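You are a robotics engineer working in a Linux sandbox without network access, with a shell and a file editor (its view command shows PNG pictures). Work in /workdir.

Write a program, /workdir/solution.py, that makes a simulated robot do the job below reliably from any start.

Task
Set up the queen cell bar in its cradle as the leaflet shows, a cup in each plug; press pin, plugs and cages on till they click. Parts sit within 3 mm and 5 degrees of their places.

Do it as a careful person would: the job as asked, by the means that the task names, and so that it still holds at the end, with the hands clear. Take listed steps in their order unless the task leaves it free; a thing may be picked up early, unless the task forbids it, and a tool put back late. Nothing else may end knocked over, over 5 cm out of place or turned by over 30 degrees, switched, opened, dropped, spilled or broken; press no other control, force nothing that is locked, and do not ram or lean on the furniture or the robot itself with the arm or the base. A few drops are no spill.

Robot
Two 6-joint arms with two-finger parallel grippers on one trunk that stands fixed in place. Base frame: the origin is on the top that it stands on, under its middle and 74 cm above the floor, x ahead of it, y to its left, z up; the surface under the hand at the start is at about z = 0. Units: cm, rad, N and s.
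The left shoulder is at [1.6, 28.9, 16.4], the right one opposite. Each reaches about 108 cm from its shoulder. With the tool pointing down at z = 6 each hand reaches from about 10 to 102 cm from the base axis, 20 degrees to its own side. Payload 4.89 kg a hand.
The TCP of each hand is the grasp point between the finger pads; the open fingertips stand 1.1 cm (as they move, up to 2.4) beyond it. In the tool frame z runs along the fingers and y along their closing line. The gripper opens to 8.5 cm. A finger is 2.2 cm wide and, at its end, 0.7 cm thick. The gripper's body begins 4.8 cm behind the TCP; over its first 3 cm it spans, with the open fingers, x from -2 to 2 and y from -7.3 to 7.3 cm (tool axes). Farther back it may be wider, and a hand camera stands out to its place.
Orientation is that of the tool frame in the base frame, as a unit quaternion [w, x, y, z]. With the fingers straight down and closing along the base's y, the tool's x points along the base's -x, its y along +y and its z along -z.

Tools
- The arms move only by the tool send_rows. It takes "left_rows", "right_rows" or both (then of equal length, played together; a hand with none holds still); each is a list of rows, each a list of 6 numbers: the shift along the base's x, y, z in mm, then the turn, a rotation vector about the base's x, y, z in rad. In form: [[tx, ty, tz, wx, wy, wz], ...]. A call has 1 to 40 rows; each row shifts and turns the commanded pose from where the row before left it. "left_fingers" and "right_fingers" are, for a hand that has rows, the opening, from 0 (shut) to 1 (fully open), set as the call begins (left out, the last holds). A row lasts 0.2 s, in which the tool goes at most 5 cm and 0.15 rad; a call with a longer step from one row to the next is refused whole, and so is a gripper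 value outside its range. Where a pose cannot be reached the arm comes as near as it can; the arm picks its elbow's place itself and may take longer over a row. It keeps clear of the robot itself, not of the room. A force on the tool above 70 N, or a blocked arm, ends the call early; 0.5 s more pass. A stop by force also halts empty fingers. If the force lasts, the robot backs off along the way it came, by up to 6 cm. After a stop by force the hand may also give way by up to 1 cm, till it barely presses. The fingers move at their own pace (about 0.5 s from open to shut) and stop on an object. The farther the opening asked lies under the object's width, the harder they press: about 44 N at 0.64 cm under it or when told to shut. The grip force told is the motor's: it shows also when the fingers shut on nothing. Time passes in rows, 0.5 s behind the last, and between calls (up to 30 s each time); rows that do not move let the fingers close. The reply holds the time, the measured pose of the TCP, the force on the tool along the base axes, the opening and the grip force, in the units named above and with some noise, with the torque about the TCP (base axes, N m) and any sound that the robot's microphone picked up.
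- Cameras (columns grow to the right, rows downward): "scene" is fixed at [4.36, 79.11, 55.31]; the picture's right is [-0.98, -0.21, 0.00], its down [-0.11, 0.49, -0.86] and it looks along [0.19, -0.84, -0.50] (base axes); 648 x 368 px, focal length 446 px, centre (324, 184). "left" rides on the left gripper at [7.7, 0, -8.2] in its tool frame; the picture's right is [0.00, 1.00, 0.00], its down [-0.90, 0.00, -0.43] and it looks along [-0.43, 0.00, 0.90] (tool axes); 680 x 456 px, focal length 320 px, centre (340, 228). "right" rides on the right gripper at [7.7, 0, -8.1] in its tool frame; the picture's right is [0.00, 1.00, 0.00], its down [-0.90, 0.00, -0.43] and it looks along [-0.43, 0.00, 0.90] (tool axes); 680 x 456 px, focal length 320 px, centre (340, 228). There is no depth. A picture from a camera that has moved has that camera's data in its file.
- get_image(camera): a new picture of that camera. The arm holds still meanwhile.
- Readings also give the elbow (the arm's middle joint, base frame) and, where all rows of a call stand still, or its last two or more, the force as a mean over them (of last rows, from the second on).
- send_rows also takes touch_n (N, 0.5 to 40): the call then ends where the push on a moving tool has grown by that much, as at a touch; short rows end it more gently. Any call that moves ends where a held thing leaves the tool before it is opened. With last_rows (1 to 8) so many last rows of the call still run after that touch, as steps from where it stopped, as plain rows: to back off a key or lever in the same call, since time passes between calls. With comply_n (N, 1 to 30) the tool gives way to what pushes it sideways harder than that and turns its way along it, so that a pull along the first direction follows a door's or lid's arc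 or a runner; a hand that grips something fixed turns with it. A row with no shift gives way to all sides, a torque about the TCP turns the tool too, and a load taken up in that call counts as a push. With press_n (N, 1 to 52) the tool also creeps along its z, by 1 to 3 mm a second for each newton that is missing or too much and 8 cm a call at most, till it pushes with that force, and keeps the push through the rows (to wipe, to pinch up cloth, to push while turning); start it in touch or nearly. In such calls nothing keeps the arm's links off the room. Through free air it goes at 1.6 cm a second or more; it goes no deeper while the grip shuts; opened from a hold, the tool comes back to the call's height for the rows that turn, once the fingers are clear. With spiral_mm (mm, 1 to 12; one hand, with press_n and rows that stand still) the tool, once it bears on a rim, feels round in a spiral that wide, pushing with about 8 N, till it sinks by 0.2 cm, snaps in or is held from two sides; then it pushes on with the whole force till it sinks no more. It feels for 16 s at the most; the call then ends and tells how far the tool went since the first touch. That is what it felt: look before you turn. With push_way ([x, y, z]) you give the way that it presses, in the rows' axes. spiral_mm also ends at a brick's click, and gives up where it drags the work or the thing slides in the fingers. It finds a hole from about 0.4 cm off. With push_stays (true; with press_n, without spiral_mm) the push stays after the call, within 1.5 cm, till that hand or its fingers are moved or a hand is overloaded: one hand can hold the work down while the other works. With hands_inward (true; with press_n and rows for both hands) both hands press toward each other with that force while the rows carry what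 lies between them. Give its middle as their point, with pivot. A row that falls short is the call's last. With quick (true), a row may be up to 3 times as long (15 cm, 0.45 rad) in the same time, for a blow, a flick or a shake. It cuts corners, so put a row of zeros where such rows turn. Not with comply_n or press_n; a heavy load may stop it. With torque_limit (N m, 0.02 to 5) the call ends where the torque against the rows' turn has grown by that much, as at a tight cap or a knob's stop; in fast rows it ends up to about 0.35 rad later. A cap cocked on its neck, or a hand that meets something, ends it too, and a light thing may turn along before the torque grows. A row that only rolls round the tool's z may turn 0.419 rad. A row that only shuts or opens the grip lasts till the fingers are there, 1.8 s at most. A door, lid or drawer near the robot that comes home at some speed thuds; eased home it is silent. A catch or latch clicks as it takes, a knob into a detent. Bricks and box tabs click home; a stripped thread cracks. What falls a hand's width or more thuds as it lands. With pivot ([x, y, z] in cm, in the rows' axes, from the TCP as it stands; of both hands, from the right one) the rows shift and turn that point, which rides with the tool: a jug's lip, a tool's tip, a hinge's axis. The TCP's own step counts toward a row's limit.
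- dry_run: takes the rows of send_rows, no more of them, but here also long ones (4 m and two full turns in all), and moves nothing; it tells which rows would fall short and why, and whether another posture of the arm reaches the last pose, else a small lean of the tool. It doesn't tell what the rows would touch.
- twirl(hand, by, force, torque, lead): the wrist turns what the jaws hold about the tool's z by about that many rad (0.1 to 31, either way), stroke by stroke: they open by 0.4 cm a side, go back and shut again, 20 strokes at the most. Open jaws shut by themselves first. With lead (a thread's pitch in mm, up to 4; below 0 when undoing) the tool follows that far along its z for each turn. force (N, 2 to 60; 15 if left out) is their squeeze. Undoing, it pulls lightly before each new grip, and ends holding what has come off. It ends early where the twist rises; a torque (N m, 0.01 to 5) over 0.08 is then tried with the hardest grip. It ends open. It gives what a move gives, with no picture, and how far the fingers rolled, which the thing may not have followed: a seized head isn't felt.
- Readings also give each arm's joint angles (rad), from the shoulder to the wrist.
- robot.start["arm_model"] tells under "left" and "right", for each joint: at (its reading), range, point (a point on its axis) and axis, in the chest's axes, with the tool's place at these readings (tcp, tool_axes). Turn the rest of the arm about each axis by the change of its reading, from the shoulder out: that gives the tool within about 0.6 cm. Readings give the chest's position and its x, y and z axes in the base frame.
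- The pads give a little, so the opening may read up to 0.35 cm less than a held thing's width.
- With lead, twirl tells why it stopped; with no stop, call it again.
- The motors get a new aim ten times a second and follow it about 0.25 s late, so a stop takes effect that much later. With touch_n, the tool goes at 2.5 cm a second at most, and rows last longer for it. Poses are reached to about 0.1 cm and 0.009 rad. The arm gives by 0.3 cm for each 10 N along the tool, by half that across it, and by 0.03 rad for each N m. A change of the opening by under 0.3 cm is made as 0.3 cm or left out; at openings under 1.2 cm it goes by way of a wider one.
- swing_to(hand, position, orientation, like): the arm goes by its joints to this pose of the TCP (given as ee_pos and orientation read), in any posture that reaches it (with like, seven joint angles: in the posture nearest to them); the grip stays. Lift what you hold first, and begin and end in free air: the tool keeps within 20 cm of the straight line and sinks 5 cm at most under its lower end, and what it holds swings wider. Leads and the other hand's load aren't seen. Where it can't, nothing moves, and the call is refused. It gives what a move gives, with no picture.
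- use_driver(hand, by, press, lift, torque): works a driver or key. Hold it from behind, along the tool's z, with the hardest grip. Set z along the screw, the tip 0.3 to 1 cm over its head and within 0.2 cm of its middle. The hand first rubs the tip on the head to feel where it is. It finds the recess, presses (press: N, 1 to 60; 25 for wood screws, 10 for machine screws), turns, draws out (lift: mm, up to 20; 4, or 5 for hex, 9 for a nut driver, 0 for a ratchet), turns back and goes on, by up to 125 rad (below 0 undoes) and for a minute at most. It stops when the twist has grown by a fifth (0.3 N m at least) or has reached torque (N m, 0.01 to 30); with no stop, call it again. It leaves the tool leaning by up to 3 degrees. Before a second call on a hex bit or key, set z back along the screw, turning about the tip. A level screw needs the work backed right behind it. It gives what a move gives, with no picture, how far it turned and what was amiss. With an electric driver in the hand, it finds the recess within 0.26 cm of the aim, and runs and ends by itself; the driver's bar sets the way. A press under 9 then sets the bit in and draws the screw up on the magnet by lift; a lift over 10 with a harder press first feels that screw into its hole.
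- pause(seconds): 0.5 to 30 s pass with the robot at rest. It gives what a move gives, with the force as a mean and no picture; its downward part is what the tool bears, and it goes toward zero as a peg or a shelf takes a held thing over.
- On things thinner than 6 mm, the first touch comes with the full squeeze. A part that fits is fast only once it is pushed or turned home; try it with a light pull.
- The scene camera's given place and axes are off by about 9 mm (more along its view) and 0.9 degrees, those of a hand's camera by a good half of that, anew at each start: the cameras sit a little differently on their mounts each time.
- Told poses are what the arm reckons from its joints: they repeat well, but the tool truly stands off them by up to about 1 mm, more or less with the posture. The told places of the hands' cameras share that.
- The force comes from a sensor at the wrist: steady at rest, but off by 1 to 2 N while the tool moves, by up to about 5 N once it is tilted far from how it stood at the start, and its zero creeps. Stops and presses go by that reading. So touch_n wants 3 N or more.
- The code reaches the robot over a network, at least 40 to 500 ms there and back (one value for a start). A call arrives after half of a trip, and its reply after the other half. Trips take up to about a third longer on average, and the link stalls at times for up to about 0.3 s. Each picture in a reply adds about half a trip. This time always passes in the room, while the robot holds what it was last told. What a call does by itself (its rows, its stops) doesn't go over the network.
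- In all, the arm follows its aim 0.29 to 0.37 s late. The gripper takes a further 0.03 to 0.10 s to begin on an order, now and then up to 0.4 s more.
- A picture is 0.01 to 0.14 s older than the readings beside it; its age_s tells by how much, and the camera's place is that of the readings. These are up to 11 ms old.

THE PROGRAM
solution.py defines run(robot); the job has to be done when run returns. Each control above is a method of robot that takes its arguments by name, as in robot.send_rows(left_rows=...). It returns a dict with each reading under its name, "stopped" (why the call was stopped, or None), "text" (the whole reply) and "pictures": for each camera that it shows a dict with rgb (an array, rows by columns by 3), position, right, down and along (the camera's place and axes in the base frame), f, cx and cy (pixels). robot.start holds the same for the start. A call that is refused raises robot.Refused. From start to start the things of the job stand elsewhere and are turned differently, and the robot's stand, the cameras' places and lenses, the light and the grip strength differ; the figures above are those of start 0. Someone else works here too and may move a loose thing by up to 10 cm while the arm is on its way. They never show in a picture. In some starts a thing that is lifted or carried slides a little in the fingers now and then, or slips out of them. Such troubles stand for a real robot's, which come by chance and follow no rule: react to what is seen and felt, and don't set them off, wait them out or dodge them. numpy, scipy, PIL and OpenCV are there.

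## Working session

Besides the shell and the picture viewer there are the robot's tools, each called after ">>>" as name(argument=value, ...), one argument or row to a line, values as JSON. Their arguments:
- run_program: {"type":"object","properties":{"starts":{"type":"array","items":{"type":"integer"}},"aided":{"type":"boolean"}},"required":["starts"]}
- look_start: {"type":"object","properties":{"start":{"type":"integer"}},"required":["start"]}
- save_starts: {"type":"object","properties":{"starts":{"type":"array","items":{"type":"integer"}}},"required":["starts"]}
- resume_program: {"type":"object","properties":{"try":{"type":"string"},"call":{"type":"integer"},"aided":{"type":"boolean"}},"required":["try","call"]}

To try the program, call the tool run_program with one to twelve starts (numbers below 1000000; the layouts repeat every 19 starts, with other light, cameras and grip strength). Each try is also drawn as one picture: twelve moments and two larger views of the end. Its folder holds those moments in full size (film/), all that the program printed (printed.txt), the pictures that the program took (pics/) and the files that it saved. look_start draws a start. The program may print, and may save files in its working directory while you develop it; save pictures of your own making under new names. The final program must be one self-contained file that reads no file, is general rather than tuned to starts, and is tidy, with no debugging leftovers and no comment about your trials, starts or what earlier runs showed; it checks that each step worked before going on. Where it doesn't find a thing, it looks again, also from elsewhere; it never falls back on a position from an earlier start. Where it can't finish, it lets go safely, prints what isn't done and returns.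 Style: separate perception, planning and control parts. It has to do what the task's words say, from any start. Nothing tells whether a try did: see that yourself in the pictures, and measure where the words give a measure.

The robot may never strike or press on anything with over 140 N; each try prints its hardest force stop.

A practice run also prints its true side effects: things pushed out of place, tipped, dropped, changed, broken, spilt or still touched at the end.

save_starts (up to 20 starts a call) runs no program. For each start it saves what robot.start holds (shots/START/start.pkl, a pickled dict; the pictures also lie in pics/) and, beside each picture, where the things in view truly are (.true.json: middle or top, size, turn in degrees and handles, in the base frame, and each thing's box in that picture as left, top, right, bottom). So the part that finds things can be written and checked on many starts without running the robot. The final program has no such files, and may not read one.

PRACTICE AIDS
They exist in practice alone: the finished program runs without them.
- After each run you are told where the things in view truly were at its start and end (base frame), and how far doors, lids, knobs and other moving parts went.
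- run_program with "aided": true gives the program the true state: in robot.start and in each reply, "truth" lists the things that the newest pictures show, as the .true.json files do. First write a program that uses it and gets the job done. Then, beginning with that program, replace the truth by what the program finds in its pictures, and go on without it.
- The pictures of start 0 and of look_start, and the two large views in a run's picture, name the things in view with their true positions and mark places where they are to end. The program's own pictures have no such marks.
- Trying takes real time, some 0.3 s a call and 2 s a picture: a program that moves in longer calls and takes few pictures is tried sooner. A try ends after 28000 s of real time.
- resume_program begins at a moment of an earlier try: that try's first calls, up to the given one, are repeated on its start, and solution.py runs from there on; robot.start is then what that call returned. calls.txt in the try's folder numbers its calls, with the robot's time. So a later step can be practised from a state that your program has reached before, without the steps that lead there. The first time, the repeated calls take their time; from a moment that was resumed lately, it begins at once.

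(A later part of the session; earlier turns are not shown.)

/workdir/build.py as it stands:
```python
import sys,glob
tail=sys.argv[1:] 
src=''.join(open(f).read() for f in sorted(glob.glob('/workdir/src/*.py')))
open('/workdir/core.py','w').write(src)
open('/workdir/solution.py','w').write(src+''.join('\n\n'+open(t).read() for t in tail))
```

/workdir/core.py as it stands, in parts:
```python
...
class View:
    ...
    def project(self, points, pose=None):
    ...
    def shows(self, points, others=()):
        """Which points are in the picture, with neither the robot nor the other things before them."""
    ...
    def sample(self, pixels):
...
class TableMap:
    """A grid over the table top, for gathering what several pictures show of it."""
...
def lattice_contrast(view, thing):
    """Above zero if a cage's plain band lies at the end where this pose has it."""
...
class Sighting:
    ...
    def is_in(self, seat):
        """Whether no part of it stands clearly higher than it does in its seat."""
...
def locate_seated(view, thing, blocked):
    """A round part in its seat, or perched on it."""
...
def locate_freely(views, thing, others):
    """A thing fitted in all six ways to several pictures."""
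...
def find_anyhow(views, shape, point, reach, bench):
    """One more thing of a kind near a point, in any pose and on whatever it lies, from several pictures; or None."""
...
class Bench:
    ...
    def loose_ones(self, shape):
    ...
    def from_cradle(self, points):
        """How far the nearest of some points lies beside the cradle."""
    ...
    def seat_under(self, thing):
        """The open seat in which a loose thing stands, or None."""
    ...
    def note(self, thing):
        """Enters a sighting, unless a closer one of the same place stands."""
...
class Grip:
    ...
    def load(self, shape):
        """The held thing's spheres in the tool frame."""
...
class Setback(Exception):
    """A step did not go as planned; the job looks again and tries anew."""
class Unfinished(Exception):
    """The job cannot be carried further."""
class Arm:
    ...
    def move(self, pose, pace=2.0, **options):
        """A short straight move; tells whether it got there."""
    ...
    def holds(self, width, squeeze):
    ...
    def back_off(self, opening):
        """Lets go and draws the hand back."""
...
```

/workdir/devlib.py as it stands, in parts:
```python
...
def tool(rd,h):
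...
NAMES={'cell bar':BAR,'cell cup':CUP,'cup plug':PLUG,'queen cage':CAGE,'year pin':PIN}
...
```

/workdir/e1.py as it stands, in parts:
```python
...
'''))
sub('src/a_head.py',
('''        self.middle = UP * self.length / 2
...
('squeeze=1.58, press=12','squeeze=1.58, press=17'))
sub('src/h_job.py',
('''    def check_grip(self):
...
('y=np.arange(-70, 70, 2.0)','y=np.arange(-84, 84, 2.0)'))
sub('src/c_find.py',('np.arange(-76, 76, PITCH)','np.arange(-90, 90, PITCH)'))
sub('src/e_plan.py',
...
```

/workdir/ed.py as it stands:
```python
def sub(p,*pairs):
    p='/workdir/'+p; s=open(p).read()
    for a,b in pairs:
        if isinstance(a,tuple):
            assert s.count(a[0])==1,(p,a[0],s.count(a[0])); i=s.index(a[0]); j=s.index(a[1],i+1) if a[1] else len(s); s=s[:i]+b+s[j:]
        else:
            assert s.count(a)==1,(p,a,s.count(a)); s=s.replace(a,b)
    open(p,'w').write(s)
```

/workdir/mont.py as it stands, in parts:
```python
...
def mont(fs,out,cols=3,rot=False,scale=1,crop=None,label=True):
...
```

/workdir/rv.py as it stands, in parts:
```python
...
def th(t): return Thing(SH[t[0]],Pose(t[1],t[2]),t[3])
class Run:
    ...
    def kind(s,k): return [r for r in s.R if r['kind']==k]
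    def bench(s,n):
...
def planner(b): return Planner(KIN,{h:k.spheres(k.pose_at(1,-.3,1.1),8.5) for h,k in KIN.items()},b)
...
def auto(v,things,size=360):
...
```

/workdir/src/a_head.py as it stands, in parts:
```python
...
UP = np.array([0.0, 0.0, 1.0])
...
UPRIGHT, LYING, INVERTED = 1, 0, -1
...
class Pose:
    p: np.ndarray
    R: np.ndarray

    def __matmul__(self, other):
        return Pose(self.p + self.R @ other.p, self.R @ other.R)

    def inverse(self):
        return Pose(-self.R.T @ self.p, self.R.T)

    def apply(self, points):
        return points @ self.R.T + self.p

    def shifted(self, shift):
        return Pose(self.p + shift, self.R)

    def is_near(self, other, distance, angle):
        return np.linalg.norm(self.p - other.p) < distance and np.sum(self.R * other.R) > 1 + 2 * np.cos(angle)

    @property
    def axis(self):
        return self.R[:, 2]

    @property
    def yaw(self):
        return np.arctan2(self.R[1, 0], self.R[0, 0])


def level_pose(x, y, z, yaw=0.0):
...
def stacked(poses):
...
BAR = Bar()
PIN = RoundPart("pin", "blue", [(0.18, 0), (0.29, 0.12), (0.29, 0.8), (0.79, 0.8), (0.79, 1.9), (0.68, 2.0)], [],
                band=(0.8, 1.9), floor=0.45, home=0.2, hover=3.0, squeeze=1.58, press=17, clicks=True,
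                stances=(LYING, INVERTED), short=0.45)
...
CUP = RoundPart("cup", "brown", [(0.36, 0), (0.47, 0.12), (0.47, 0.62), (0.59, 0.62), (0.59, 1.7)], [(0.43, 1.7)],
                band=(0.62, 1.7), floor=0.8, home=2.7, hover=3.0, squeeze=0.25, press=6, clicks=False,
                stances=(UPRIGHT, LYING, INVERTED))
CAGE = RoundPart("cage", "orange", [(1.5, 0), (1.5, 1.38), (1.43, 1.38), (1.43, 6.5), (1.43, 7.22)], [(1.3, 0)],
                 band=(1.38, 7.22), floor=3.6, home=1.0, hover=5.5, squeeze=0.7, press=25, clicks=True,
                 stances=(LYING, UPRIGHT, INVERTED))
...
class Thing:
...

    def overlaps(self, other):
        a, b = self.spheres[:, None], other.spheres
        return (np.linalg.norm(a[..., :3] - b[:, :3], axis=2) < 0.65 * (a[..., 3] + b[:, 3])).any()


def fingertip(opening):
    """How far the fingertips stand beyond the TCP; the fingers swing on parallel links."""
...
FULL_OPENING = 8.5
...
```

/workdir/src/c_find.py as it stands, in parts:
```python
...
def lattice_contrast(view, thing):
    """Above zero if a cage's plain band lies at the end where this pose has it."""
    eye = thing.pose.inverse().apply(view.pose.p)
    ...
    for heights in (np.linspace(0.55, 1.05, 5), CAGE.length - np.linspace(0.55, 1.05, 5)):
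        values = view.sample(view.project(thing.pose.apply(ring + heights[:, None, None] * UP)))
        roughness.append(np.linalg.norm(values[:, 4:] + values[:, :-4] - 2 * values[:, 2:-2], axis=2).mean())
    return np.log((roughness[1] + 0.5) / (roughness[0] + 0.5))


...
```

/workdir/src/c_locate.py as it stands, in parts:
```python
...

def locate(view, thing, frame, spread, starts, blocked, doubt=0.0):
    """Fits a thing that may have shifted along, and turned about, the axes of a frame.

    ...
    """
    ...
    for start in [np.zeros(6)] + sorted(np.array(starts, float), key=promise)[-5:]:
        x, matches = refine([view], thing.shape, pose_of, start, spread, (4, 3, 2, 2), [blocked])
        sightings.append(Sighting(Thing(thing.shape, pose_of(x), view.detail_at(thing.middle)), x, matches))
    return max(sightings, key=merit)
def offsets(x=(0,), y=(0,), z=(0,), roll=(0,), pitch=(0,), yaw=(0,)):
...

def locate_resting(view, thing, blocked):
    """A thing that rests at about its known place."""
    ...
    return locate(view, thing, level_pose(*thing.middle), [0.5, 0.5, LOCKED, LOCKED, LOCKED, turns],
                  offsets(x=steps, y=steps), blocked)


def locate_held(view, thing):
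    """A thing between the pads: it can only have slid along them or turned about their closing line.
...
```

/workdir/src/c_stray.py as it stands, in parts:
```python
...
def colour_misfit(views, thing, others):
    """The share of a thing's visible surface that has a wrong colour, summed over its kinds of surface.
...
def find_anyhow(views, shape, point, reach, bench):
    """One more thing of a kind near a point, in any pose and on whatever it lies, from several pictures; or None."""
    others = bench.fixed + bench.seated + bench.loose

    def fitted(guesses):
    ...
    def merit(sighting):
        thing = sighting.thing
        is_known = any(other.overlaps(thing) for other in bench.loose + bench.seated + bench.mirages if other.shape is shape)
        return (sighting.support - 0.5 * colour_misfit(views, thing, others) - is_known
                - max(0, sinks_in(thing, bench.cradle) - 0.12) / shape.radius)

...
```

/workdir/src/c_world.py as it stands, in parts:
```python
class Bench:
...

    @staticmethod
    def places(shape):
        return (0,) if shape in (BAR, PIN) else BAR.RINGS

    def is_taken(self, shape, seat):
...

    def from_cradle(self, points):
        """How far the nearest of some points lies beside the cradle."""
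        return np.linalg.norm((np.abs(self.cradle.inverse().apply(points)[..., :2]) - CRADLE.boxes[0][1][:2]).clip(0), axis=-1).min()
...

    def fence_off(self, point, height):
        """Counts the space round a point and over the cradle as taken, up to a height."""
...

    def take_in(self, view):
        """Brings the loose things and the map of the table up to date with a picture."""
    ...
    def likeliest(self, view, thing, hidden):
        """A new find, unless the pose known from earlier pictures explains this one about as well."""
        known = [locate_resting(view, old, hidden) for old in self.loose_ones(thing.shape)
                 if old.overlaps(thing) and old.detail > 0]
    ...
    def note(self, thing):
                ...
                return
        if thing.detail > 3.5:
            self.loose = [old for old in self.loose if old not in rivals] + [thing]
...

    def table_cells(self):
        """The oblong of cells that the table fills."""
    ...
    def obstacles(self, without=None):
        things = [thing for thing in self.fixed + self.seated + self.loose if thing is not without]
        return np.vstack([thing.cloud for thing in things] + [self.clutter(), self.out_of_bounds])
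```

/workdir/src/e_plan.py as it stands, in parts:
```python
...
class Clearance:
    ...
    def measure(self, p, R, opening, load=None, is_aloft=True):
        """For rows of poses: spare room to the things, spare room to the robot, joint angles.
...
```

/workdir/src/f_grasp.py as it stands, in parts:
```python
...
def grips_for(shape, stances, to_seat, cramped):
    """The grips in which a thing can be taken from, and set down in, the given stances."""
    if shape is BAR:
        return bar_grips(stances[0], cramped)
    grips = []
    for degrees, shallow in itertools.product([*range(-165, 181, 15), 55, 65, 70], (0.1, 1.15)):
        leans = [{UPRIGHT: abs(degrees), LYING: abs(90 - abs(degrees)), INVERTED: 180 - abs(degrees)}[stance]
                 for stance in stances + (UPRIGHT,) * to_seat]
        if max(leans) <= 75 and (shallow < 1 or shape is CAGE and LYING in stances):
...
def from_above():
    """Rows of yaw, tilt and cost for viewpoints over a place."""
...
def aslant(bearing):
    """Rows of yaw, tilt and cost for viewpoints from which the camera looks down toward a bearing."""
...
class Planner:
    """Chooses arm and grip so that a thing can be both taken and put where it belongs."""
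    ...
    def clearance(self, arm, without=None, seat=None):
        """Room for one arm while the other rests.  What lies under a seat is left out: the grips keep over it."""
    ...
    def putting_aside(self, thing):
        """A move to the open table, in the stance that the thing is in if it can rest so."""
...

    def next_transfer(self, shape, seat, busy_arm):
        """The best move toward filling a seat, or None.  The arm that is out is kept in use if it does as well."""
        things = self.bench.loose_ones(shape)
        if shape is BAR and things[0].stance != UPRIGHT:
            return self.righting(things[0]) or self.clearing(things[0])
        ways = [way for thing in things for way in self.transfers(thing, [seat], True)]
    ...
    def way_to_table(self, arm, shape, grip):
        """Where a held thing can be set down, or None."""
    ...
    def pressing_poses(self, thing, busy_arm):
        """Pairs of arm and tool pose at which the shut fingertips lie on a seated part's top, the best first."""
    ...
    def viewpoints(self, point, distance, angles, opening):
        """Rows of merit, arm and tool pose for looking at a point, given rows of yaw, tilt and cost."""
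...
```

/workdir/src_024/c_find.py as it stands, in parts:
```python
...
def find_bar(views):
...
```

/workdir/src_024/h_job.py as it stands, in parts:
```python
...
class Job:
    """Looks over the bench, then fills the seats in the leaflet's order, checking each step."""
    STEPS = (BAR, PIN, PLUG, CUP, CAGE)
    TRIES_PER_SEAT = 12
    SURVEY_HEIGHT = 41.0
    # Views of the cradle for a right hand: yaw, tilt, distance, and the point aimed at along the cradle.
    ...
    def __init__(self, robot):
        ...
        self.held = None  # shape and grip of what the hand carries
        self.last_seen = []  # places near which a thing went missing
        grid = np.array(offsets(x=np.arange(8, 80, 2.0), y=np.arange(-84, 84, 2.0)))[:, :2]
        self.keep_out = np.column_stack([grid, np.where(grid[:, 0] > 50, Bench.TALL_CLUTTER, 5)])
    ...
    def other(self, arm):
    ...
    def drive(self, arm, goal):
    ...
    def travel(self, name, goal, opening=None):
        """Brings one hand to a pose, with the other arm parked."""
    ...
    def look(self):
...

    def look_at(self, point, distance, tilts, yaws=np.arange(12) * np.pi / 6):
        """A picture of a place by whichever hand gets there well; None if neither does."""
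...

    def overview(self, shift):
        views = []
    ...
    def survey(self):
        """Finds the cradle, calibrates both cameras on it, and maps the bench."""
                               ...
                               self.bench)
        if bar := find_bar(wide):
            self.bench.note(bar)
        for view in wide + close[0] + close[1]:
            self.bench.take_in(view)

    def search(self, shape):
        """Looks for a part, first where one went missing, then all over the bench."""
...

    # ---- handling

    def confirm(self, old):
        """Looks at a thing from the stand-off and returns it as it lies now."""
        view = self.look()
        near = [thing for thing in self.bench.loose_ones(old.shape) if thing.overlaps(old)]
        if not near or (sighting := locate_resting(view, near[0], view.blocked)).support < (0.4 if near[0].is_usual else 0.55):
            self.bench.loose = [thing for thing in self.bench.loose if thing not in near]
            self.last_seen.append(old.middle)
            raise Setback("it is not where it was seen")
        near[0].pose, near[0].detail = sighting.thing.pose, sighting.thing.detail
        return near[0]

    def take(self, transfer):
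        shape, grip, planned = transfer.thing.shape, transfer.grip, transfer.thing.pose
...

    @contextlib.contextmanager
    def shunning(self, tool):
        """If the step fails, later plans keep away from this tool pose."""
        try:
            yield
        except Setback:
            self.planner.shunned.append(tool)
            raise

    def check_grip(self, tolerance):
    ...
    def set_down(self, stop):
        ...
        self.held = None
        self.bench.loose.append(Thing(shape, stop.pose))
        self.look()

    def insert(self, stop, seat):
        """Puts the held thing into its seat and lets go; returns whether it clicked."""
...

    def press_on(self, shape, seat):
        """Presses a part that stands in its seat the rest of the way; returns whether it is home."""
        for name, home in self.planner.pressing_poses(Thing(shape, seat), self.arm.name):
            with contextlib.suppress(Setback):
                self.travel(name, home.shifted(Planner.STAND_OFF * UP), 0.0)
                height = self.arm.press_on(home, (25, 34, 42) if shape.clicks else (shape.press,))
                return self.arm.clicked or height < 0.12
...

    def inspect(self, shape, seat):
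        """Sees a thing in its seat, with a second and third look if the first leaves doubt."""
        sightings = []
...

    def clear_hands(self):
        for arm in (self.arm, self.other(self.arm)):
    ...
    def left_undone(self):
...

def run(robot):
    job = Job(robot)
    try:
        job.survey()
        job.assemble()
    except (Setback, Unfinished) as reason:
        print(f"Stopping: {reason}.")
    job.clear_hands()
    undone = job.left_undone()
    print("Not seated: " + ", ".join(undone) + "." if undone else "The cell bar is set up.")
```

```bash
cd /workdir; python - <<'E'
from ed import sub
sub('src/h_job.py',
('    TRIES_PER_SEAT = 12\n','    TRIES_PER_SEAT = 16\n'),
('        self.last_seen = []  # places near which a thing went missing\n','        self.is_check_due = False  # whether something may have upset what is in the cradle\n'),
(('    def look_at(self, point, distance, tilts','    def overview('),'''    def look_at(self, point, distance, angles):
        """A picture of a place by whichever hand gets there well; None if neither does."""
        options = self.planner.viewpoints(point, distance, angles, FULL_OPENING)
        for _, name, pose in sorted(options, key=lambda row: -row[0] - 0.4 * (row[1] == self.arm.name))[:4]:
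            with contextlib.suppress(Setback):
                self.travel(name, pose, FULL_OPENING)
                return self.look()
        return None

    def look_round(self, point, distance):
        """Yields pictures of a place: from above, then aslant from four sides."""
        bearings = self.bench.cradle.yaw + np.radians((55, 235, 125, 305))
        yield from filter(None, (self.look_at(point, distance, angles) for angles in (from_above(), *map(aslant, bearings))))

'''),
('''        if bar := find_bar(wide):
            self.bench.note(bar)
''','''        if bar := find_anyhow(wide, BAR, np.array([35.0, 0, 0]), 65, self.bench):
            self.bench.enter(bar)
'''),
(('    def search(self, shape):','    # ---- handling'),'''    def search_round(self, shape, point, count, pictures=5):
        """Looks at a place from ever more sides till so many loose things of a kind are known; tells whether they are."""
        point, views = point * (1, 1, 0) + UP, []
        distance, reach = {BAR: (32, 30), CAGE: (28, 20)}.get(shape, (24, 16))
        around = itertools.islice(self.look_round(point, distance), pictures)
        while len(self.bench.loose_ones(shape)) < count:
            if not (view := next(around, None)):
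                return False
            views.append(view)
            if len(views) >= 3 and len(self.bench.loose_ones(shape)) < count:
                if thing := find_anyhow(views, shape, point, reach, self.bench):
                    self.bench.enter(thing)
        return True

    def track_down(self, shape, point, count):
        """Searches where a thing was last known to be, and along the cradle if that is near."""
        places = [point]
        if self.bench.from_cradle(point) < 10:
            places += sorted(self.bench.cradle_places(), key=lambda place: np.linalg.norm(place - point))
        return any(self.search_round(shape, place, count) for place in places)

    def search(self, shape):
        """Looks for a thing all over the bench: from above, then from all sides."""
        grid = [np.array([x, y, 0.0]) for x, ys in ((20, range(-66, 67, 22)), (44, range(66, -67, -22))) for y in ys]
        self.bench.mirages.clear()
        for pictures, places in ((1, grid), (5, self.bench.cradle_places() + grid)):
            if any(self.search_round(shape, place, 1, pictures) for place in places):
                return
        raise Unfinished(f"no loose {shape.name} can be found")

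    def inspect(self, shape, seat):
        """Sees a thing in its seat, with more looks if the first leaves doubt; None if it is not there."""
        sightings = []
        for sighting in self.bar_sightings(seat) if shape is BAR else self.part_sightings(shape, seat):
            if sighting.support > 0.45 and (sighting.is_in(seat) or shape.clicks):
                return sighting
            sightings.append(sighting)
        return max((sighting for sighting in sightings if sighting.support > 0.4), key=lambda s: s.support, default=None)

    def part_sightings(self, shape, seat):
        across = (self.look_at(seat.p + UP, 17, aslant(self.bench.cradle.yaw + side)) for side in (np.pi / 2, -np.pi / 2))
        for view in filter(None, itertools.chain([self.view()], across)):
            yield locate_seated(view, Thing(shape, seat), view.blocked)

    def bar_sightings(self, seat):
        others = [thing for thing in self.bench.things if thing.shape is not BAR]
        views = []
        for view in self.look_round(seat.p, 26):
            views.append(view)
            if len(views) >= 3:
                yield locate_freely(views, Thing(BAR, seat), others)

'''),
(('    def confirm(self, old):','    def take(self'),'''    def confirm(self, old):
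        """Looks at a thing from the stand-off and returns it as it lies now."""
        count = len(self.bench.loose_ones(old.shape))
        view = self.look()
        if thing := self.bench.confirmed(view, old):
            return thing
        self.track_down(old.shape, old.middle, count)
        raise Setback("it is not where it was seen")

'''),
('''        self.bench.loose.append(Thing(shape, stop.pose))
        self.look()
''','''        if shape is BAR:
            self.track_down(BAR, stop.pose.p, 1)  # it may have tipped over
        else:
            self.bench.enter(Thing(shape, stop.pose))
            self.look()
'''),
(('    def inspect(self, shape, seat):\n        """Sees a thing in its seat, with a second','    def clear_hands'),'''    def seat(self, transfer, seat):
        """Puts the held thing into its seat and makes sure that it is home."""
        shape = transfer.thing.shape
        clicked = self.insert(transfer.place, seat)
        if not (shape.clicks and clicked):
            if not (sighting := self.inspect(shape, seat)):
                self.track_down(shape, seat.p, len(self.bench.loose_ones(shape)) + 1)
                raise Setback("it is not seen in its seat")
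            if shape.clicks or not sighting.is_in(seat):
                if shape is BAR or not self.press_on(shape, seat):
                    self.bench.enter(sighting.thing)
                    raise Setback("it is not home yet")
        self.bench.seated.append(Thing(shape, seat))

    def carry_out(self, transfer, seat):
        thing = transfer.thing
        lift = max(Planner.LIFT, thing.shape.hover) if self.bench.seat_under(thing) else Planner.LIFT
        self.take(transfer)
        if not self.arm.move(self.arm.pose.shifted(lift * UP)):
            raise Setback("lifting it was cut short")
        if transfer.to_seat:
            self.seat(transfer, seat)
        else:
            self.set_down(transfer.place)

    # ---- putting things right

    def recover(self):
        """After a setback: sets down what the hand still holds, or finds where it fell."""
        self.is_check_due |= self.bench.from_cradle(self.arm.pose.p) < 5 and bool(self.held)
        if not self.held:
            return
        shape, grip = self.held
        if self.arm.holds(grip.width, shape.squeeze) and (stop := self.planner.way_to_table(self.arm.name, shape, grip)):
            with contextlib.suppress(Setback):
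                return self.set_down(stop)
        point = (self.arm.pose @ grip.tool.inverse()).apply(shape.middle)
        self.held = None
        self.is_check_due |= self.bench.from_cradle(point) < 10
        if self.arm.opening > grip.width - min(0.45, 0.6 * shape.squeeze):
            self.arm.move(self.arm.pose.shifted((1.0 - self.arm.pose.p[2]) * UP), 0.5, touch_n=4)
            self.arm.back_off(self.arm.opening + 1.0)
        self.find_fallen(shape, point)

    def find_fallen(self, shape, point):
        """Searches for a fallen thing, keeping the hand higher than it can stand."""
        height = 14.0 if shape is CAGE else 9.0
        with contextlib.suppress(Setback):
            self.drive(self.arm, self.arm.pose.shifted(max(0, height + 5 - self.arm.pose.p[2]) * UP))
        with self.bench.fenced_off(point, min(height, self.arm.pose.p[2] - 4)):
            self.track_down(shape, point, len(self.bench.loose_ones(shape)) + 1)

    def press_in_place(self, thing):
        """Presses a loose part home if it stands in its seat; tells whether that was done."""
        seat = self.bench.seat_under(thing)
        if not seat or not self.press_on(thing.shape, seat, thing):
            return False
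        self.bench.loose.remove(thing)
        self.bench.seated.append(Thing(thing.shape, seat))
        return True

    def check_cups(self):
        """Nothing holds a cup fast, so those that no cage covers are looked at again."""
        for cup in self.bench.uncovered_cups():
            sighting = self.inspect(CUP, cup.pose)
            if not sighting or not sighting.is_in(cup.pose):
                self.bench.seated.remove(cup)
                if sighting:
                    self.bench.enter(sighting.thing)
                else:
                    self.track_down(CUP, cup.middle, len(self.bench.loose_ones(CUP)) + 1)

    def check_bar(self):
        """Tells whether the bar lies flat in the cradle.  If not, a bare one is to be set anew, else it is pressed down."""
        bar, *parts = self.bench.seated
        for may_press in (True, False):
            sighting = self.inspect(BAR, bar.pose)
            if sighting and sighting.is_in(bar.pose):
                return True
            if not parts:
                self.bench.seated.clear()
                self.track_down(BAR, bar.middle, 1)
                break
            if may_press:
                self.press_on(PIN, parts[0].pose)
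        return False

    # ---- the steps

    def advance(self, shape, seat):
        """One try at a seat, or one move that prepares it.  What lies loose on the cradle comes first."""
        strays = self.bench.strays()[:1]
        if strays and self.press_in_place(strays[0]):
            return
        if self.is_check_due and self.bench.seated and not strays:
            self.is_check_due = False
            self.check_bar()
            return self.check_cups()
        if not strays and not self.bench.loose_ones(shape):
            return self.search(shape)
        things = strays or self.bench.loose_ones(shape)
        if things[0].shape is shape:
            transfer = self.planner.next_transfer(things, seat, self.arm.name)
        else:
            transfer = self.planner.putting_aside(things[0])
        if not transfer:
            count = len(self.bench.loose_ones(things[0].shape))
            self.bench.loose.remove(things[0])
            self.track_down(things[0].shape, things[0].middle, count)
            raise Setback("no hand has room to take it")
        self.carry_out(transfer, seat)

    def open_seats(self):
        return [(shape, seat) for shape in self.STEPS for seat in self.bench.open_seats(shape)]

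    def assemble(self):
        fewest, tries = np.inf, 0
        while seats := self.open_seats():
            shape, seat = seats[0]
            if len(seats) < fewest:
                fewest, tries = len(seats), 0
                self.planner.shunned.clear()
            if (tries := tries + 1) > self.TRIES_PER_SEAT:
                raise Unfinished(f"a {shape.name} could not be seated")
            try:
                self.advance(shape, seat)
            except Setback as setback:
                print(f"While seating a {shape.name}: {setback}.")
                self.recover()
        if not self.check_bar():
            raise Unfinished("the bar is not seen to lie flat in its cradle")

'''),
('''    def press_on(self, shape, seat):
        """Presses a part that stands in its seat the rest of the way; returns whether it is home."""
''','''    def press_on(self, shape, seat):
        """Presses a part that stands in its seat the rest of the way; returns whether it is home."""
'''),
(('def run(robot):',None),'''def run(robot):
    job = Job(robot)
    try:
        job.survey()
        job.assemble()
        outcome = "The cell bar is set up."
    except (Setback, Unfinished) as reason:
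        outcome = f"Stopped: {reason}.  Not seated: {', '.join(job.left_undone()) or 'nothing'}."
    job.clear_hands()
    print(outcome)
'''))
E
grep -n "pressing_poses" -A12 src/f_grasp.py | head -20
```

```text
286:    def pressing_poses(self, thing, busy_arm):
287-        """Pairs of arm and tool pose at which the shut fingertips lie on a seated part's top, the best first."""
288-        tip = thing.pose.p + (thing.shape.length + fingertip(0)) * UP
289-        poses = [Pose(tip, tool_axes(yaw)) for yaw in np.arange(12) * np.pi / 6]
290-        rows = []
291-        for arm in self.models:
292-            room, body, q = self.clearance(arm).measure(*stacked(poses), 0.0)
293-            merit = room.clip(max=1) + 0.1 * body.clip(max=3) - 0.03 * q[:, 5] ** 2 + 0.5 * (arm == busy_arm)
294-            rows += [(merit[i], arm, poses[i]) for i in np.flatnonzero((room > self.LEAST_ROOM) & (body > 0))]
295-        return [row[1:] for row in sorted(rows, key=lambda row: -row[0])[:4]]
296-
297-    def viewpoints(self, point, distance, angles, opening):
298-        """Rows of merit, arm and tool pose for looking at a point, given rows of yaw, tilt and cost."""
```

```bash
cd /workdir; python - <<'E'
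from ed import sub
sub('src/f_grasp.py',
('''    def pressing_poses(self, thing, busy_arm):
        """Pairs of arm and tool pose at which the shut fingertips lie on a seated part's top, the best first."""
        tip = thing.pose.p + (thing.shape.length + fingertip(0)) * UP
''','''    def pressing_poses(self, thing, seat, busy_arm):
        """Pairs of arm and tool pose at which the shut fingertips lie on a part's top once it is home, the best first."""
        tip = seat.p + (thing.shape.length + fingertip(0)) * UP
'''),
('            room, body, q = self.clearance(arm).measure(*stacked(poses), 0.0)\n','            room, body, q = self.clearance(arm, thing).measure(*stacked(poses), 0.0)\n'),
('''    def next_transfer(self, shape, seat, busy_arm):
        """The best move toward filling a seat, or None.  The arm that is out is kept in use if it does as well."""
        things = self.bench.loose_ones(shape)
        if shape is BAR and things[0].stance != UPRIGHT:
''','''    def next_transfer(self, things, seat, busy_arm):
        """The best move toward filling a seat with one of some things, or None.  The arm that is out is preferred."""
        if things[0].shape is BAR and things[0].stance != UPRIGHT:
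'''))
sub('src/h_job.py',
('''    def press_on(self, shape, seat):
        """Presses a part that stands in its seat the rest of the way; returns whether it is home."""
        for name, home in self.planner.pressing_poses(Thing(shape, seat), self.arm.name):
''','''    def press_on(self, thing, seat):
        """Presses a part that stands in its seat the rest of the way; returns whether it is home."""
        for name, home in self.planner.pressing_poses(thing, seat, self.arm.name):
'''),
('(25, 34, 42) if shape.clicks else (shape.press,))','(25, 34, 42) if thing.shape.clicks else (thing.shape.press,))'),
('not self.press_on(shape, seat):','not self.press_on(sighting.thing, seat):'),
('not self.press_on(thing.shape, seat, thing):','not self.press_on(thing, seat):'),
('self.press_on(PIN, parts[0].pose)','self.press_on(parts[0], parts[0].pose)'))
sub('src/a_head.py',
('''    def overlaps(self, other):
''','''    def is_like(self, other):
        return (self.shape is other.shape and np.linalg.norm(self.middle - other.middle) < 0.5
                and self.pose.axis @ other.pose.axis > 0.98)

    def overlaps(self, other):
'''))
sub('src/c_locate.py',
('def locate(view, thing, frame, spread, starts, blocked, doubt=0.0):','def locate(view, thing, frame, spread, starts, blocked, others=(), doubt=0.0):'),
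('(4, 3, 2, 2), [blocked])\n        sightings','(4, 3, 2, 2), [blocked], others)\n        sightings'),
('def locate_resting(view, thing, blocked):','def locate_resting(view, thing, blocked, others=()):'),
('offsets(x=steps, y=steps), blocked)','offsets(x=steps, y=steps), blocked, others)'))
sub('src/c_stray.py',
('    others = bench.fixed + bench.seated + bench.loose\n','    others = bench.things\n'),
('''        is_known = any(other.overlaps(thing) for other in bench.loose + bench.seated + bench.mirages if other.shape is shape)
        return (sighting.support - 0.5 * colour_misfit(views, thing, others) - is_known
''','''        is_known = any(other.overlaps(thing) for other in others if other.shape is shape)
        return (sighting.support - 0.5 * colour_misfit(views, thing, others) - is_known - bench.is_mirage(thing)
'''))
sub('src/c_world.py',
('''    @staticmethod
    def places(shape):
''','''    @property
    def things(self):
        return self.fixed + self.seated + self.loose

    @staticmethod
    def places(shape):
'''),
('''    def from_cradle(self, points):
''','''    def uncovered_cups(self):
        return [cup for cup in self.seated if cup.shape is CUP and not self.is_taken(CAGE, cup.pose)]

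    def cradle_places(self):
        return [self.cradle.apply(np.array([x, 0.0, 0.0])) for x in (0, 11, -11)]

    def from_cradle(self, points):
'''),
(('    def fence_off(','    def take_in('),'''    @contextlib.contextmanager
    def fenced_off(self, point, height):
        """Counts the space round a point and over the cradle as taken, up to a height."""
        grid = np.array(offsets(np.arange(-18, 19, 2.0), np.arange(-8, 9, 2.0), np.arange(max(height, 1), 0, -2.5)))[:, :3]
        self.out_of_bounds = np.vstack([self.cradle.apply(grid), point * (1, 1, 0) + grid * (0.55, 1.25, 1)])
        yield
        self.out_of_bounds = np.zeros((0, 3))

'''),
(('        if thing.detail > 3.5:','    def table_cells'),'''        if thing.detail <= 3.5 or self.is_mirage(thing):
            return
        if rivals:
            self.loose = [old for old in self.loose if old not in rivals] + [thing]
        else:
            self.enter(thing)

    def enter(self, thing):
        """Adds a loose thing, which accounts for the table being covered there."""
        self.loose.append(thing)
        for x, y, _, radius in thing.spheres:
            self.covered &= np.hypot(TableMap.POINTS[..., 0] - x, TableMap.POINTS[..., 1] - y) > radius + 0.8

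    def is_mirage(self, thing):
        return any(map(thing.is_like, self.mirages))

    def confirmed(self, view, old):
        """The loose thing at a known place, with its pose from a close picture; None if that does not bear it out."""
        thing = next((thing for thing in self.loose_ones(old.shape) if thing.overlaps(old)), None)
        if not thing:
            return None
        others = self.fixed[:1] + self.seated
        sighting = locate_resting(view, thing, view.blocked, others)
        if thing.shape is BAR:
            is_sound = sighting.support > 0.4 and colour_misfit([view], sighting.thing, others) < 0.5
        else:
            flipped = locate_resting(view, thing.flipped, view.blocked, others)
            sighting = flipped if flipped.evidence > sighting.evidence + 0.3 else sighting
            is_likely = sighting.thing.is_usual or self.from_cradle(thing.cloud) == 0
            is_sound = sighting.support > (0.4 if is_likely else 0.55)
        if not is_sound:
            self.loose.remove(thing)
            self.mirages.append(thing)
            return None
        thing.pose, thing.detail = sighting.thing.pose, sighting.thing.detail
        return thing

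'''),
('''        things = [thing for thing in self.fixed + self.seated + self.loose if thing is not without]
''','''        things = [thing for thing in self.things if thing is not without]
'''))
E
python build.py; cat > t22.py <<'E'
# confirm views: flip evidence and the bar's colour misfit
from rv import *
import collections
out=[]
for d in sys.argv[1:]:
  for dd in sorted(glob.glob(f'/workdir/runs/{d}*')):
    R=Run(dd[14:])
    for r in R.kind('locate_resting'):
        v=R.view(r['n']); t=th(r['thing']); b=R.bench(r['n']); others=b.fixed[:1]+b.seated
        s=locate_resting(v,t,v.blocked,others)
        T=[x for x in v.truth or [] if NAMES.get(x['name']) is t.shape]
        x=min(T,key=lambda x:np.linalg.norm(x['centre']-t.middle)) if T else None
        err=x and np.linalg.norm((x['centre']-s.thing.middle)[:2]).round(2)
        if t.shape is BAR:
            mis=colour_misfit([v],s.thing,others); al=[]
            for dx in (6,-6,7,-7,3,-3):
                a=locate_resting(v,Thing(BAR,s.thing.pose@level_pose(dx,0,0)),v.blocked,others); al.append((round(a.support,2),round(colour_misfit([v],a.thing,others),2)))
            print(dd[14:],r['n'],'BAR sup %.2f mis %.2f'%(s.support,mis),'err',err,'tilt',x and x['tilt'],str(al).replace('np.float64',''),flush=True)
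        else:
            f=locate_resting(v,t.flipped,v.blocked,others)
            out.append((dd[14:],r['n'],t.shape.name,t.stance,s.support,f.support,f.evidence-s.evidence,err,x and x['tilt']))
pickle.dump(out,open('v/t22_%s.pkl'%sys.argv[1],'wb'))
E
(python t22.py 024 > v/a.txt 2>&1 &  python t22.py 021 018 > v/b.txt 2>&1; wait); cat v/a.txt v/b.txt
```

```text
024_start12 22 BAR sup 0.73 mis 0.35 err 0.12 tilt 0 [((0.58), (0.29)), ((0.51), (0.84)), ((0.51), (0.8)), ((0.42), (0.78)), ((0.47), (1.3)), ((0.47), (1.03))]
024_start24 20 BAR sup 0.69 mis 0.34 err 0.07 tilt 0 [((0.56), (0.27)), ((0.48), (0.85)), ((0.48), (0.81)), ((0.39), (0.78)), ((0.44), (1.32)), ((0.44), (1.08))]
024_start24 22 BAR sup 0.68 mis 0.33 err 0.02 tilt 0 [((0.56), (0.27)), ((0.47), (0.85)), ((0.48), (0.8)), ((0.39), (0.83)), ((0.44), (1.33)), ((0.45), (1.03))]
024_start25 20 BAR sup 0.68 mis 0.37 err 0.01 tilt 0 [((0.57), (0.28)), ((0.48), (0.95)), ((0.52), (0.83)), ((0.43), (0.83)), ((0.47), (1.29)), ((0.45), (1.14))]
024_start26 20 BAR sup 0.71 mis 0.18 err 0.04 tilt 0 [((0.58), (0.28)), ((0.49), (0.98)), ((0.5), (0.81)), ((0.42), (0.81)), ((0.48), (1.33)), ((0.47), (1.06))]
024_start28 21 BAR sup 0.80 mis 0.14 err 0.03 tilt 0 [((0.6), (0.58)), ((0.66), (0.43)), ((0.49), (0.93)), ((0.57), (0.45)), ((0.48), (1.19)), ((0.49), (1.36))]
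024_start29 21 BAR sup 0.79 mis 0.38 err 0.09 tilt 0 [((0.62), (0.39)), ((0.55), (0.94)), ((0.55), (0.8)), ((0.45), (0.8)), ((0.49), (1.19)), ((0.5), (0.95))]
024_start30 21 BAR sup 0.70 mis 0.35 err 0.05 tilt 0 [((0.56), (0.29)), ((0.48), (0.78)), ((0.5), (0.78)), ((0.42), (0.76)), ((0.45), (1.31)), ((0.43), (1.14))]
024_start31 22 BAR sup 0.76 mis 0.35 err 0.07 tilt 0 [((0.59), (0.28)), ((0.53), (0.84)), ((0.54), (0.78)), ((0.43), (0.87)), ((0.47), (1.27)), ((0.45), (1.12))]
024_start32 19 BAR sup 0.78 mis 0.37 err 0.03 tilt 0 [((0.61), (0.36)), ((0.54), (0.91)), ((0.56), (0.84)), ((0.47), (0.81)), ((0.49), (1.29)), ((0.48), (1.03))]
024_start32 21 BAR sup 0.78 mis 0.34 err 0.05 tilt 0 [((0.61), (0.31)), ((0.57), (0.84)), ((0.61), (0.3)), ((0.57), (0.82)), ((0.49), (1.28)), ((0.47), (1.11))]
024_start32 23 BAR sup 0.39 mis 0.91 err 0.12 tilt 7 [((0.39), (0.52)), ((0.35), (0.88)), ((0.33), (0.57)), ((0.33), (0.76)), ((0.3), (0.84)), ((0.29), (1.07))]
024_start32 25 BAR sup 0.39 mis 0.89 err 0.13 tilt 7 [((0.4), (0.53)), ((0.32), (1.04)), ((0.33), (0.69)), ((0.32), (0.76)), ((0.29), (0.82)), ((0.29), (1.05))]
024_start32 27 BAR sup 0.38 mis 0.89 err 0.12 tilt 7 [((0.38), (0.51)), ((0.34), (0.87)), ((0.33), (0.67)), ((0.33), (0.78)), ((0.29), (0.83)), ((0.3), (0.98))]
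024_start32 29 BAR sup 0.39 mis 0.91 err 0.13 tilt 7 [((0.4), (0.5)), ((0.35), (0.88)), ((0.33), (0.68)), ((0.35), (0.88)), ((0.29), (0.82)), ((0.29), (1.06))]
024_start32 31 BAR sup 0.39 mis 0.92 err 0.14 tilt 7 [((0.39), (0.52)), ((0.35), (0.89)), ((0.33), (0.7)), ((0.35), (0.89)), ((0.29), (0.84)), ((0.3), (1.05))]
024_start32 33 BAR sup 0.39 mis 0.89 err 0.14 tilt 7 [((0.39), (0.51)), ((0.31), (1.16)), ((0.33), (0.69)), ((0.32), (0.77)), ((0.29), (0.81)), ((0.3), (0.97))]
024_start32 35 BAR sup 0.39 mis 0.91 err 0.15 tilt 7 [((0.4), (0.52)), ((0.32), (1.17)), ((0.32), (0.7)), ((0.35), (0.87)), ((0.29), (0.81)), ((0.29), (1.05))]
024_start32 37 BAR sup 0.39 mis 0.91 err 0.15 tilt 7 [((0.39), (0.51)), ((0.35), (0.89)), ((0.33), (0.69)), ((0.34), (0.78)), ((0.29), (0.83)), ((0.3), (1.04))]
024_start32 39 BAR sup 0.39 mis 0.88 err 0.15 tilt 7 [((0.39), (0.51)), ((0.35), (0.88)), ((0.32), (0.67)), ((0.33), (0.77)), ((0.29), (0.81)), ((0.29), (1.04))]
024_start32 41 BAR sup 0.39 mis 0.90 err 0.13 tilt 7 [((0.39), (0.5)), ((0.33), (1.08)), ((0.33), (0.66)), ((0.34), (0.71)), ((0.28), (0.88)), ((0.29), (1.03))]
024_start33 20 BAR sup 0.79 mis 0.15 err 0.02 tilt 0 [((0.62), (0.29)), ((0.54), (0.95)), ((0.55), (0.79)), ((0.43), (0.83)), ((0.49), (1.33)), ((0.47), (1.17))]
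024_start34 20 BAR sup 0.80 mis 0.14 err 0.05 tilt 0 [((0.64), (0.3)), ((0.55), (0.92)), ((0.56), (0.79)), ((0.44), (0.84)), ((0.49), (1.31)), ((0.47), (1.16))]
024_start35 22 BAR sup 0.79 mis 0.15 err 0.06 tilt 0 [((0.63), (0.27)), ((0.53), (0.98)), ((0.55), (0.79)), ((0.45), (0.8)), ((0.49), (1.34)), ((0.49), (1.06))]
021_start12 22 BAR sup 0.74 mis 0.34 err 0.11 tilt 0 [((0.6), (0.3)), ((0.52), (0.82)), ((0.51), (0.82)), ((0.43), (0.77)), ((0.47), (1.27)), ((0.48), (1.04))]
021_start17 20 BAR sup 0.80 mis 0.13 err 0.03 tilt 0 [((0.64), (0.34)), ((0.53), (0.95)), ((0.55), (0.81)), ((0.46), (0.79)), ((0.5), (1.32)), ((0.5), (1.04))]
021_start20 19 BAR sup 0.78 mis 0.45 err 0.01 tilt 0 [((0.56), (0.89)), ((0.61), (0.4)), ((0.43), (0.9)), ((0.54), (0.84)), ((0.46), (1.11)), ((0.49), (1.27))]
021_start21 20 BAR sup 0.78 mis 0.32 err 0.06 tilt 0 [((0.62), (0.3)), ((0.53), (0.87)), ((0.53), (0.79)), ((0.45), (0.75)), ((0.48), (1.3)), ((0.48), (1.08))]
021_start21 24 BAR sup 0.65 mis 0.39 err 5.95 tilt 0 [((0.8), (0.21)), ((0.52), (0.51)), ((0.56), (0.41)), ((0.71), (0.54)), ((0.49), (1.23)), ((0.47), (1.22))]
021_start21 28 BAR sup 0.49 mis 0.54 err 5.58 tilt 2 [((0.58), (0.35)), ((0.44), (0.56)), ((0.55), (0.34)), ((0.57), (0.53)), ((0.43), (1.04)), ((0.44), (1.13))]
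021_start22 20 BAR sup 0.73 mis 0.35 err 0.08 tilt 0 [((0.59), (0.28)), ((0.49), (0.95)), ((0.49), (0.76)), ((0.41), (0.86)), ((0.44), (1.25)), ((0.45), (0.97))]
021_start23 19 BAR sup 0.66 mis 0.18 err 0.06 tilt 0 [((0.54), (0.28)), ((0.46), (0.97)), ((0.47), (0.78)), ((0.39), (0.84)), ((0.44), (1.24)), ((0.43), (1.15))]
021_start7 20 BAR sup 0.82 mis 0.14 err 0.06 tilt 0 [((0.65), (0.29)), ((0.56), (0.98)), ((0.56), (0.81)), ((0.46), (0.89)), ((0.5), (1.19)), ((0.5), (1.05))]
Traceback (most recent call last):
  File "/workdir/t22.py", line 9, in <module>
    v=R.view(r['n']); t=th(r['thing']); b=R.bench(r['n']); others=b.fixed[:1]+b.seated
                                          ~~~~~~~^^^^^^^^
  File "/workdir/rv.py", line 22, in bench
    sh=b.bare.shape; b.bare,b.covered=(np.unpackbits(r[k])[:sh[0]*sh[1]].reshape(sh)>0 for k in('bare','covered')); return b
                     ^^^^^^^^^^^^^^^^
  File "/workdir/rv.py", line 22, in <genexpr>
    sh=b.bare.shape; b.bare,b.covered=(np.unpackbits(r[k])[:sh[0]*sh[1]].reshape(sh)>0 for k in('bare','covered')); return b
                                       ~~~~~~~~~~~~~~~~~~~~~~~~~~~~~~~~~~~~~~~~~^^^^
ValueError: cannot reshape array of size 98800 into shape (260,450)
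```

```bash
cd /workdir; sed -i 's/^        sh=b.bare.shape; b.bare,b.covered=\(.*\); return b$/        sh=b.bare.shape\n        if len(r["bare"])*8>=sh[0]*sh[1]: b.bare,b.covered=\1\n        return b/' rv.py; sed -i 's/^        if t.shape is BAR:$/        if t.shape is BAR and sys.argv[1]!="024": continue\n        if t.shape is BAR:/' t22.py; (python t22.py 021 023 > v/a.txt 2>&1 &  python t22.py 018 > v/b.txt 2>&1; wait); cat v/a.txt v/b.txt | tail; python - <<'E'
import pickle,glob,numpy as np
O=sum((pickle.load(open(f,'rb')) for f in glob.glob('/workdir/v/t22_*.pkl')),[])
for k in sorted({(o[2],o[3]) for o in O}):
    L=sorted([o for o in O if (o[2],o[3])==k],key=lambda o:-o[6]); d=np.array([o[6] for o in L]); s=np.array([o[4] for o in L])
    print(k,len(L),'dEv pct',np.percentile(d,[0,25,50,75,95,100]).round(2),'sup',np.percentile(s,[0,5,50,100]).round(2))
    for o in L[:5]: print('    ',o[0],o[1],'sup %.2f flip %.2f dEv %.2f'%o[4:7],o[7:])
E
```

```text
('cage', 0) 142 dEv pct [-7.78 -6.82 -6.27 -5.06 -2.14  0.87] sup [0.26 0.62 0.7  0.76]
     023_start5 59 sup 0.68 flip 0.50 dEv 0.87 (np.float64(0.11), 91)
     021_start12 53 sup 0.74 flip 0.55 dEv 0.42 (np.float64(0.12), 91)
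     024_start12 53 sup 0.74 flip 0.55 dEv 0.30 (np.float64(0.13), 91)
     018_start12 52 sup 0.75 flip 0.57 dEv 0.12 (np.float64(0.12), 91)
     024_start29 62 sup 0.74 flip 0.55 dEv -0.84 (np.float64(0.11), 91)
('cage', 1) 1 dEv pct [-4.61 -4.61 -4.61 -4.61 -4.61 -4.61] sup [0.71 0.71 0.71 0.71]
     018_start12 72 sup 0.71 flip 0.48 dEv -4.61 (np.float64(0.1), 0)
('cup', 0) 1 dEv pct [-0.99 -0.99 -0.99 -0.99 -0.99 -0.99] sup [0.67 0.67 0.67 0.67]
     024_start33 53 sup 0.67 flip 0.49 dEv -0.99 (np.float64(0.03), 90)
('cup', 1) 136 dEv pct [-0.92 -0.78 -0.7  -0.54  0.37  0.7 ] sup [0.57 0.64 0.84 0.92]
     024_start33 58 sup 0.60 flip 0.66 dEv 0.70 (np.float64(0.2), 180)
     024_start33 70 sup 0.57 flip 0.63 dEv 0.67 (np.float64(0.17), 180)
     024_start33 94 sup 0.57 flip 0.63 dEv 0.65 (np.float64(0.17), 180)
     024_start33 82 sup 0.59 flip 0.63 dEv 0.56 (np.float64(0.2), 180)
     024_start33 76 sup 0.59 flip 0.63 dEv 0.56 (np.float64(0.14), 180)
('pin', -1) 1 dEv pct [-1.76 -1.76 -1.76 -1.76 -1.76 -1.76] sup [0.76 0.76 0.76 0.76]
     021_start21 61 sup 0.76 flip 0.59 dEv -1.76 (np.float64(0.01), 180)
('pin', 0) 53 dEv pct [-4.04 -2.26 -2.03 -1.84 -1.63 -0.84] sup [0.63 0.66 0.76 0.83]
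     024_start25 23 sup 0.65 flip 0.57 dEv -0.84 (np.float64(0.03), 90)
     018_start6 24 sup 0.74 flip 0.63 dEv -1.24 (np.float64(0.04), 90)
     021_start17 23 sup 0.80 flip 0.61 dEv -1.60 (np.float64(0.07), 90)
     024_start12 25 sup 0.79 flip 0.59 dEv -1.65 (np.float64(0.1), 90)
     023_start0 26 sup 0.66 flip 0.47 dEv -1.66 (np.float64(0.06), 90)
('plug', 1) 131 dEv pct [-0.44 -0.38 -0.35 -0.31 -0.25 -0.22] sup [0.66 0.74 0.82 0.91]
     018_start12 28 sup 0.84 flip 0.85 dEv -0.22 (np.float64(0.04), 0)
     018_start18 35 sup 0.82 flip 0.83 dEv -0.23 (np.float64(0.04), 0)
     023_start11 35 sup 0.84 flip 0.84 dEv -0.24 (np.float64(0.05), 0)
     024_start12 28 sup 0.80 flip 0.80 dEv -0.24 (np.float64(0.03), 0)
     024_start12 37 sup 0.81 flip 0.81 dEv -0.24 (np.float64(0.06), 0)
```

```bash
cd /workdir; python - <<'E'
from ed import sub
sub('src/c_find.py',
('''        values = view.sample(view.project(thing.pose.apply(ring + heights[:, None, None] * UP)))
''','''        points = thing.pose.apply(ring + heights[:, None, None] * UP)
        if view.shows(points).mean() < 0.9:
            return 0.0
        values = view.sample(view.project(points))
'''))
sub('src/c_world.py',
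(('        others = self.fixed[:1] + self.seated\n','        thing.pose, thing.detail = sighting'),'''        sighting = locate_closely(view, thing, self.fixed[:1] + self.seated)
        if not sighting or sighting.support < (0.4 if self.is_plausible(sighting.thing) else 0.55):
            self.loose.remove(thing)
            self.mirages += [thing] * (thing.shape is not BAR)
            return None
'''),
('''    def confirmed(self''','''    def is_plausible(self, thing):
        """Whether a find is hard to mistake: it rests as such things do, or is the bar, or lies on the cradle."""
        return thing.is_usual or thing.shape is BAR or self.from_cradle(thing.cloud) == 0

    def confirmed(self'''))
sub('src/c_locate.py',
('''def locate_held(''','''def locate_closely(view, thing, others):
    """Like locate_resting, but mindful of poses that look much alike.

    A round part may be the other way round.  The bar may be one ring further along; then None is returned.
    """
    sighting = locate_resting(view, thing, view.blocked, others)
    if thing.shape is not BAR:
        flipped = locate_resting(view, thing.flipped, view.blocked, others)
        return flipped if flipped.evidence > sighting.evidence + 0.12 else sighting
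    shifted = [Thing(BAR, thing.pose @ level_pose(x, 0, 0)) for x in (6, -6, 7, -7) if thing.pose.axis[2] > 0.999]
    is_sure = all(locate_resting(view, other, view.blocked, others).support < sighting.support - 0.05 for other in shifted)
    return sighting if is_sure else None


def locate_held('''))
E
python build.py; sed -i 's/^        if t.shape is BAR and sys.argv\[1\]!="024": continue/        if t.shape is BAR: continue/' t22.py; (python t22.py 021 023 024 > v/a.txt 2>&1 &  python t22.py 018 017 > v/b.txt 2>&1; wait); rm v/t22_024.pkl; cat v/a.txt v/b.txt | tail; cat > t23.py <<'E'
import pickle,glob,numpy as np
O=sum((pickle.load(open(f,'rb')) for f in glob.glob('/workdir/v/t22_*.pkl')),[])
for k in sorted({(o[2],o[3],o[8]==180) for o in O}):
    L=sorted([o for o in O if (o[2],o[3],o[8]==180)==k],key=lambda o:-o[6]); d=np.array([o[6] for o in L]); s=np.array([o[4] for o in L])
    print(k,len(L),'dEv pct',np.percentile(d,[0,25,50,75,95,100]).round(2),'sup',np.percentile(s,[0,5,50,100]).round(2))
    for o in L[:3]: print('    ',o[0],o[1],'sup %.2f flip %.2f dEv %.2f'%o[4:7],o[7:])
E
python t23.py
```

```text
('cage', 0, False) 174 dEv pct [-7.78 -6.79 -6.2  -4.81 -1.74  0.87] sup [0.26 0.63 0.69 0.76]
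     023_start5 59 sup 0.68 flip 0.50 dEv 0.87 (np.float64(0.11), 91)
     021_start12 53 sup 0.74 flip 0.55 dEv 0.42 (np.float64(0.12), 91)
     024_start12 53 sup 0.74 flip 0.55 dEv 0.30 (np.float64(0.13), 91)
('cage', 1, False) 1 dEv pct [-4.61 -4.61 -4.61 -4.61 -4.61 -4.61] sup [0.71 0.71 0.71 0.71]
     018_start12 72 sup 0.71 flip 0.48 dEv -4.61 (np.float64(0.1), 0)
('cup', 0, False) 1 dEv pct [-0.99 -0.99 -0.99 -0.99 -0.99 -0.99] sup [0.67 0.67 0.67 0.67]
     024_start33 53 sup 0.67 flip 0.49 dEv -0.99 (np.float64(0.03), 90)
('cup', 1, False) 153 dEv pct [-0.94 -0.79 -0.71 -0.58 -0.2   0.33] sup [0.65 0.76 0.84 0.92]
     024_start24 52 sup 0.89 flip 0.77 dEv 0.33 (np.float64(0.03), 0)
     018_start12 49 sup 0.69 flip 0.63 dEv 0.31 (np.float64(0.04), 0)
     018_start11 47 sup 0.90 flip 0.73 dEv -0.02 (np.float64(0.04), 0)
('cup', 1, True) 7 dEv pct [0.49 0.56 0.56 0.66 0.69 0.7 ] sup [0.57 0.57 0.58 0.6 ]
     024_start33 58 sup 0.60 flip 0.66 dEv 0.70 (np.float64(0.2), 180)
     024_start33 70 sup 0.57 flip 0.63 dEv 0.67 (np.float64(0.17), 180)
     024_start33 94 sup 0.57 flip 0.63 dEv 0.65 (np.float64(0.17), 180)
('pin', -1, True) 1 dEv pct [-1.76 -1.76 -1.76 -1.76 -1.76 -1.76] sup [0.76 0.76 0.76 0.76]
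     021_start21 61 sup 0.76 flip 0.59 dEv -1.76 (np.float64(0.01), 180)
('pin', 0, False) 66 dEv pct [-4.04 -2.25 -2.02 -1.79 -1.38  2.09] sup [0.45 0.65 0.75 0.85]
     017_start9 22 sup 0.53 flip 0.77 dEv 2.09 (np.float64(0.78), 90)
     024_start25 23 sup 0.65 flip 0.57 dEv -0.84 (np.float64(0.03), 90)
     018_start6 24 sup 0.74 flip 0.63 dEv -1.24 (np.float64(0.04), 90)
('plug', 1, False) 157 dEv pct [-0.45 -0.38 -0.35 -0.31 -0.25 -0.22] sup [0.66 0.74 0.82 0.91]
     018_start12 28 sup 0.84 flip 0.85 dEv -0.22 (np.float64(0.04), 0)
     017_start4 36 sup 0.81 flip 0.82 dEv -0.22 (np.float64(0.03), 0)
     018_start18 35 sup 0.82 flip 0.83 dEv -0.23 (np.float64(0.04), 0)
```

```bash
cd /workdir; python - <<'E'
from ed import sub
sub('src/c_locate.py',
('''        return flipped if flipped.evidence > sighting.evidence + 0.12 else sighting
''','''        is_better = flipped.evidence > sighting.evidence + 0.12 and flipped.support > sighting.support - 0.03
        return flipped if is_better else sighting
'''))
E
python build.py; python - <<'E'
from rv import *
ims=[]
for d,n in (('023_start5',59),('021_start12',53),('024_start29',62)):
    R=Run(d); v=R.view(n); r=[r for r in R.kind('locate_resting') if r['n']==n][0]; t=th(r['found'])
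    print(lattice_contrast(v,t),lattice_contrast(v,t.flipped),len(CAGE.rims[0][0]))
    for T in (t,t.flipped):
        s=locate_resting(v,T,v.blocked); print(s.support,s.evidence,len(s.matches[0].points))
    ims.append(auto(v,[t],456))
mont(ims,'v/m.jpg',3)
E
```

```text
1.126338 -1.1263382 34
0.6784208635317931 2.153929677105801 133
0.5044984422121189 3.064472841694816 144
1.7795775 -1.7795777 34
0.7408067656335107 3.120816990124783 139
0.5450079029481121 3.5210909841103217 145
2.0000165 -2.0000165 34
0.7452246196351546 3.4167541637978704 145
0.5538655307597222 2.5779525293615357 145
```

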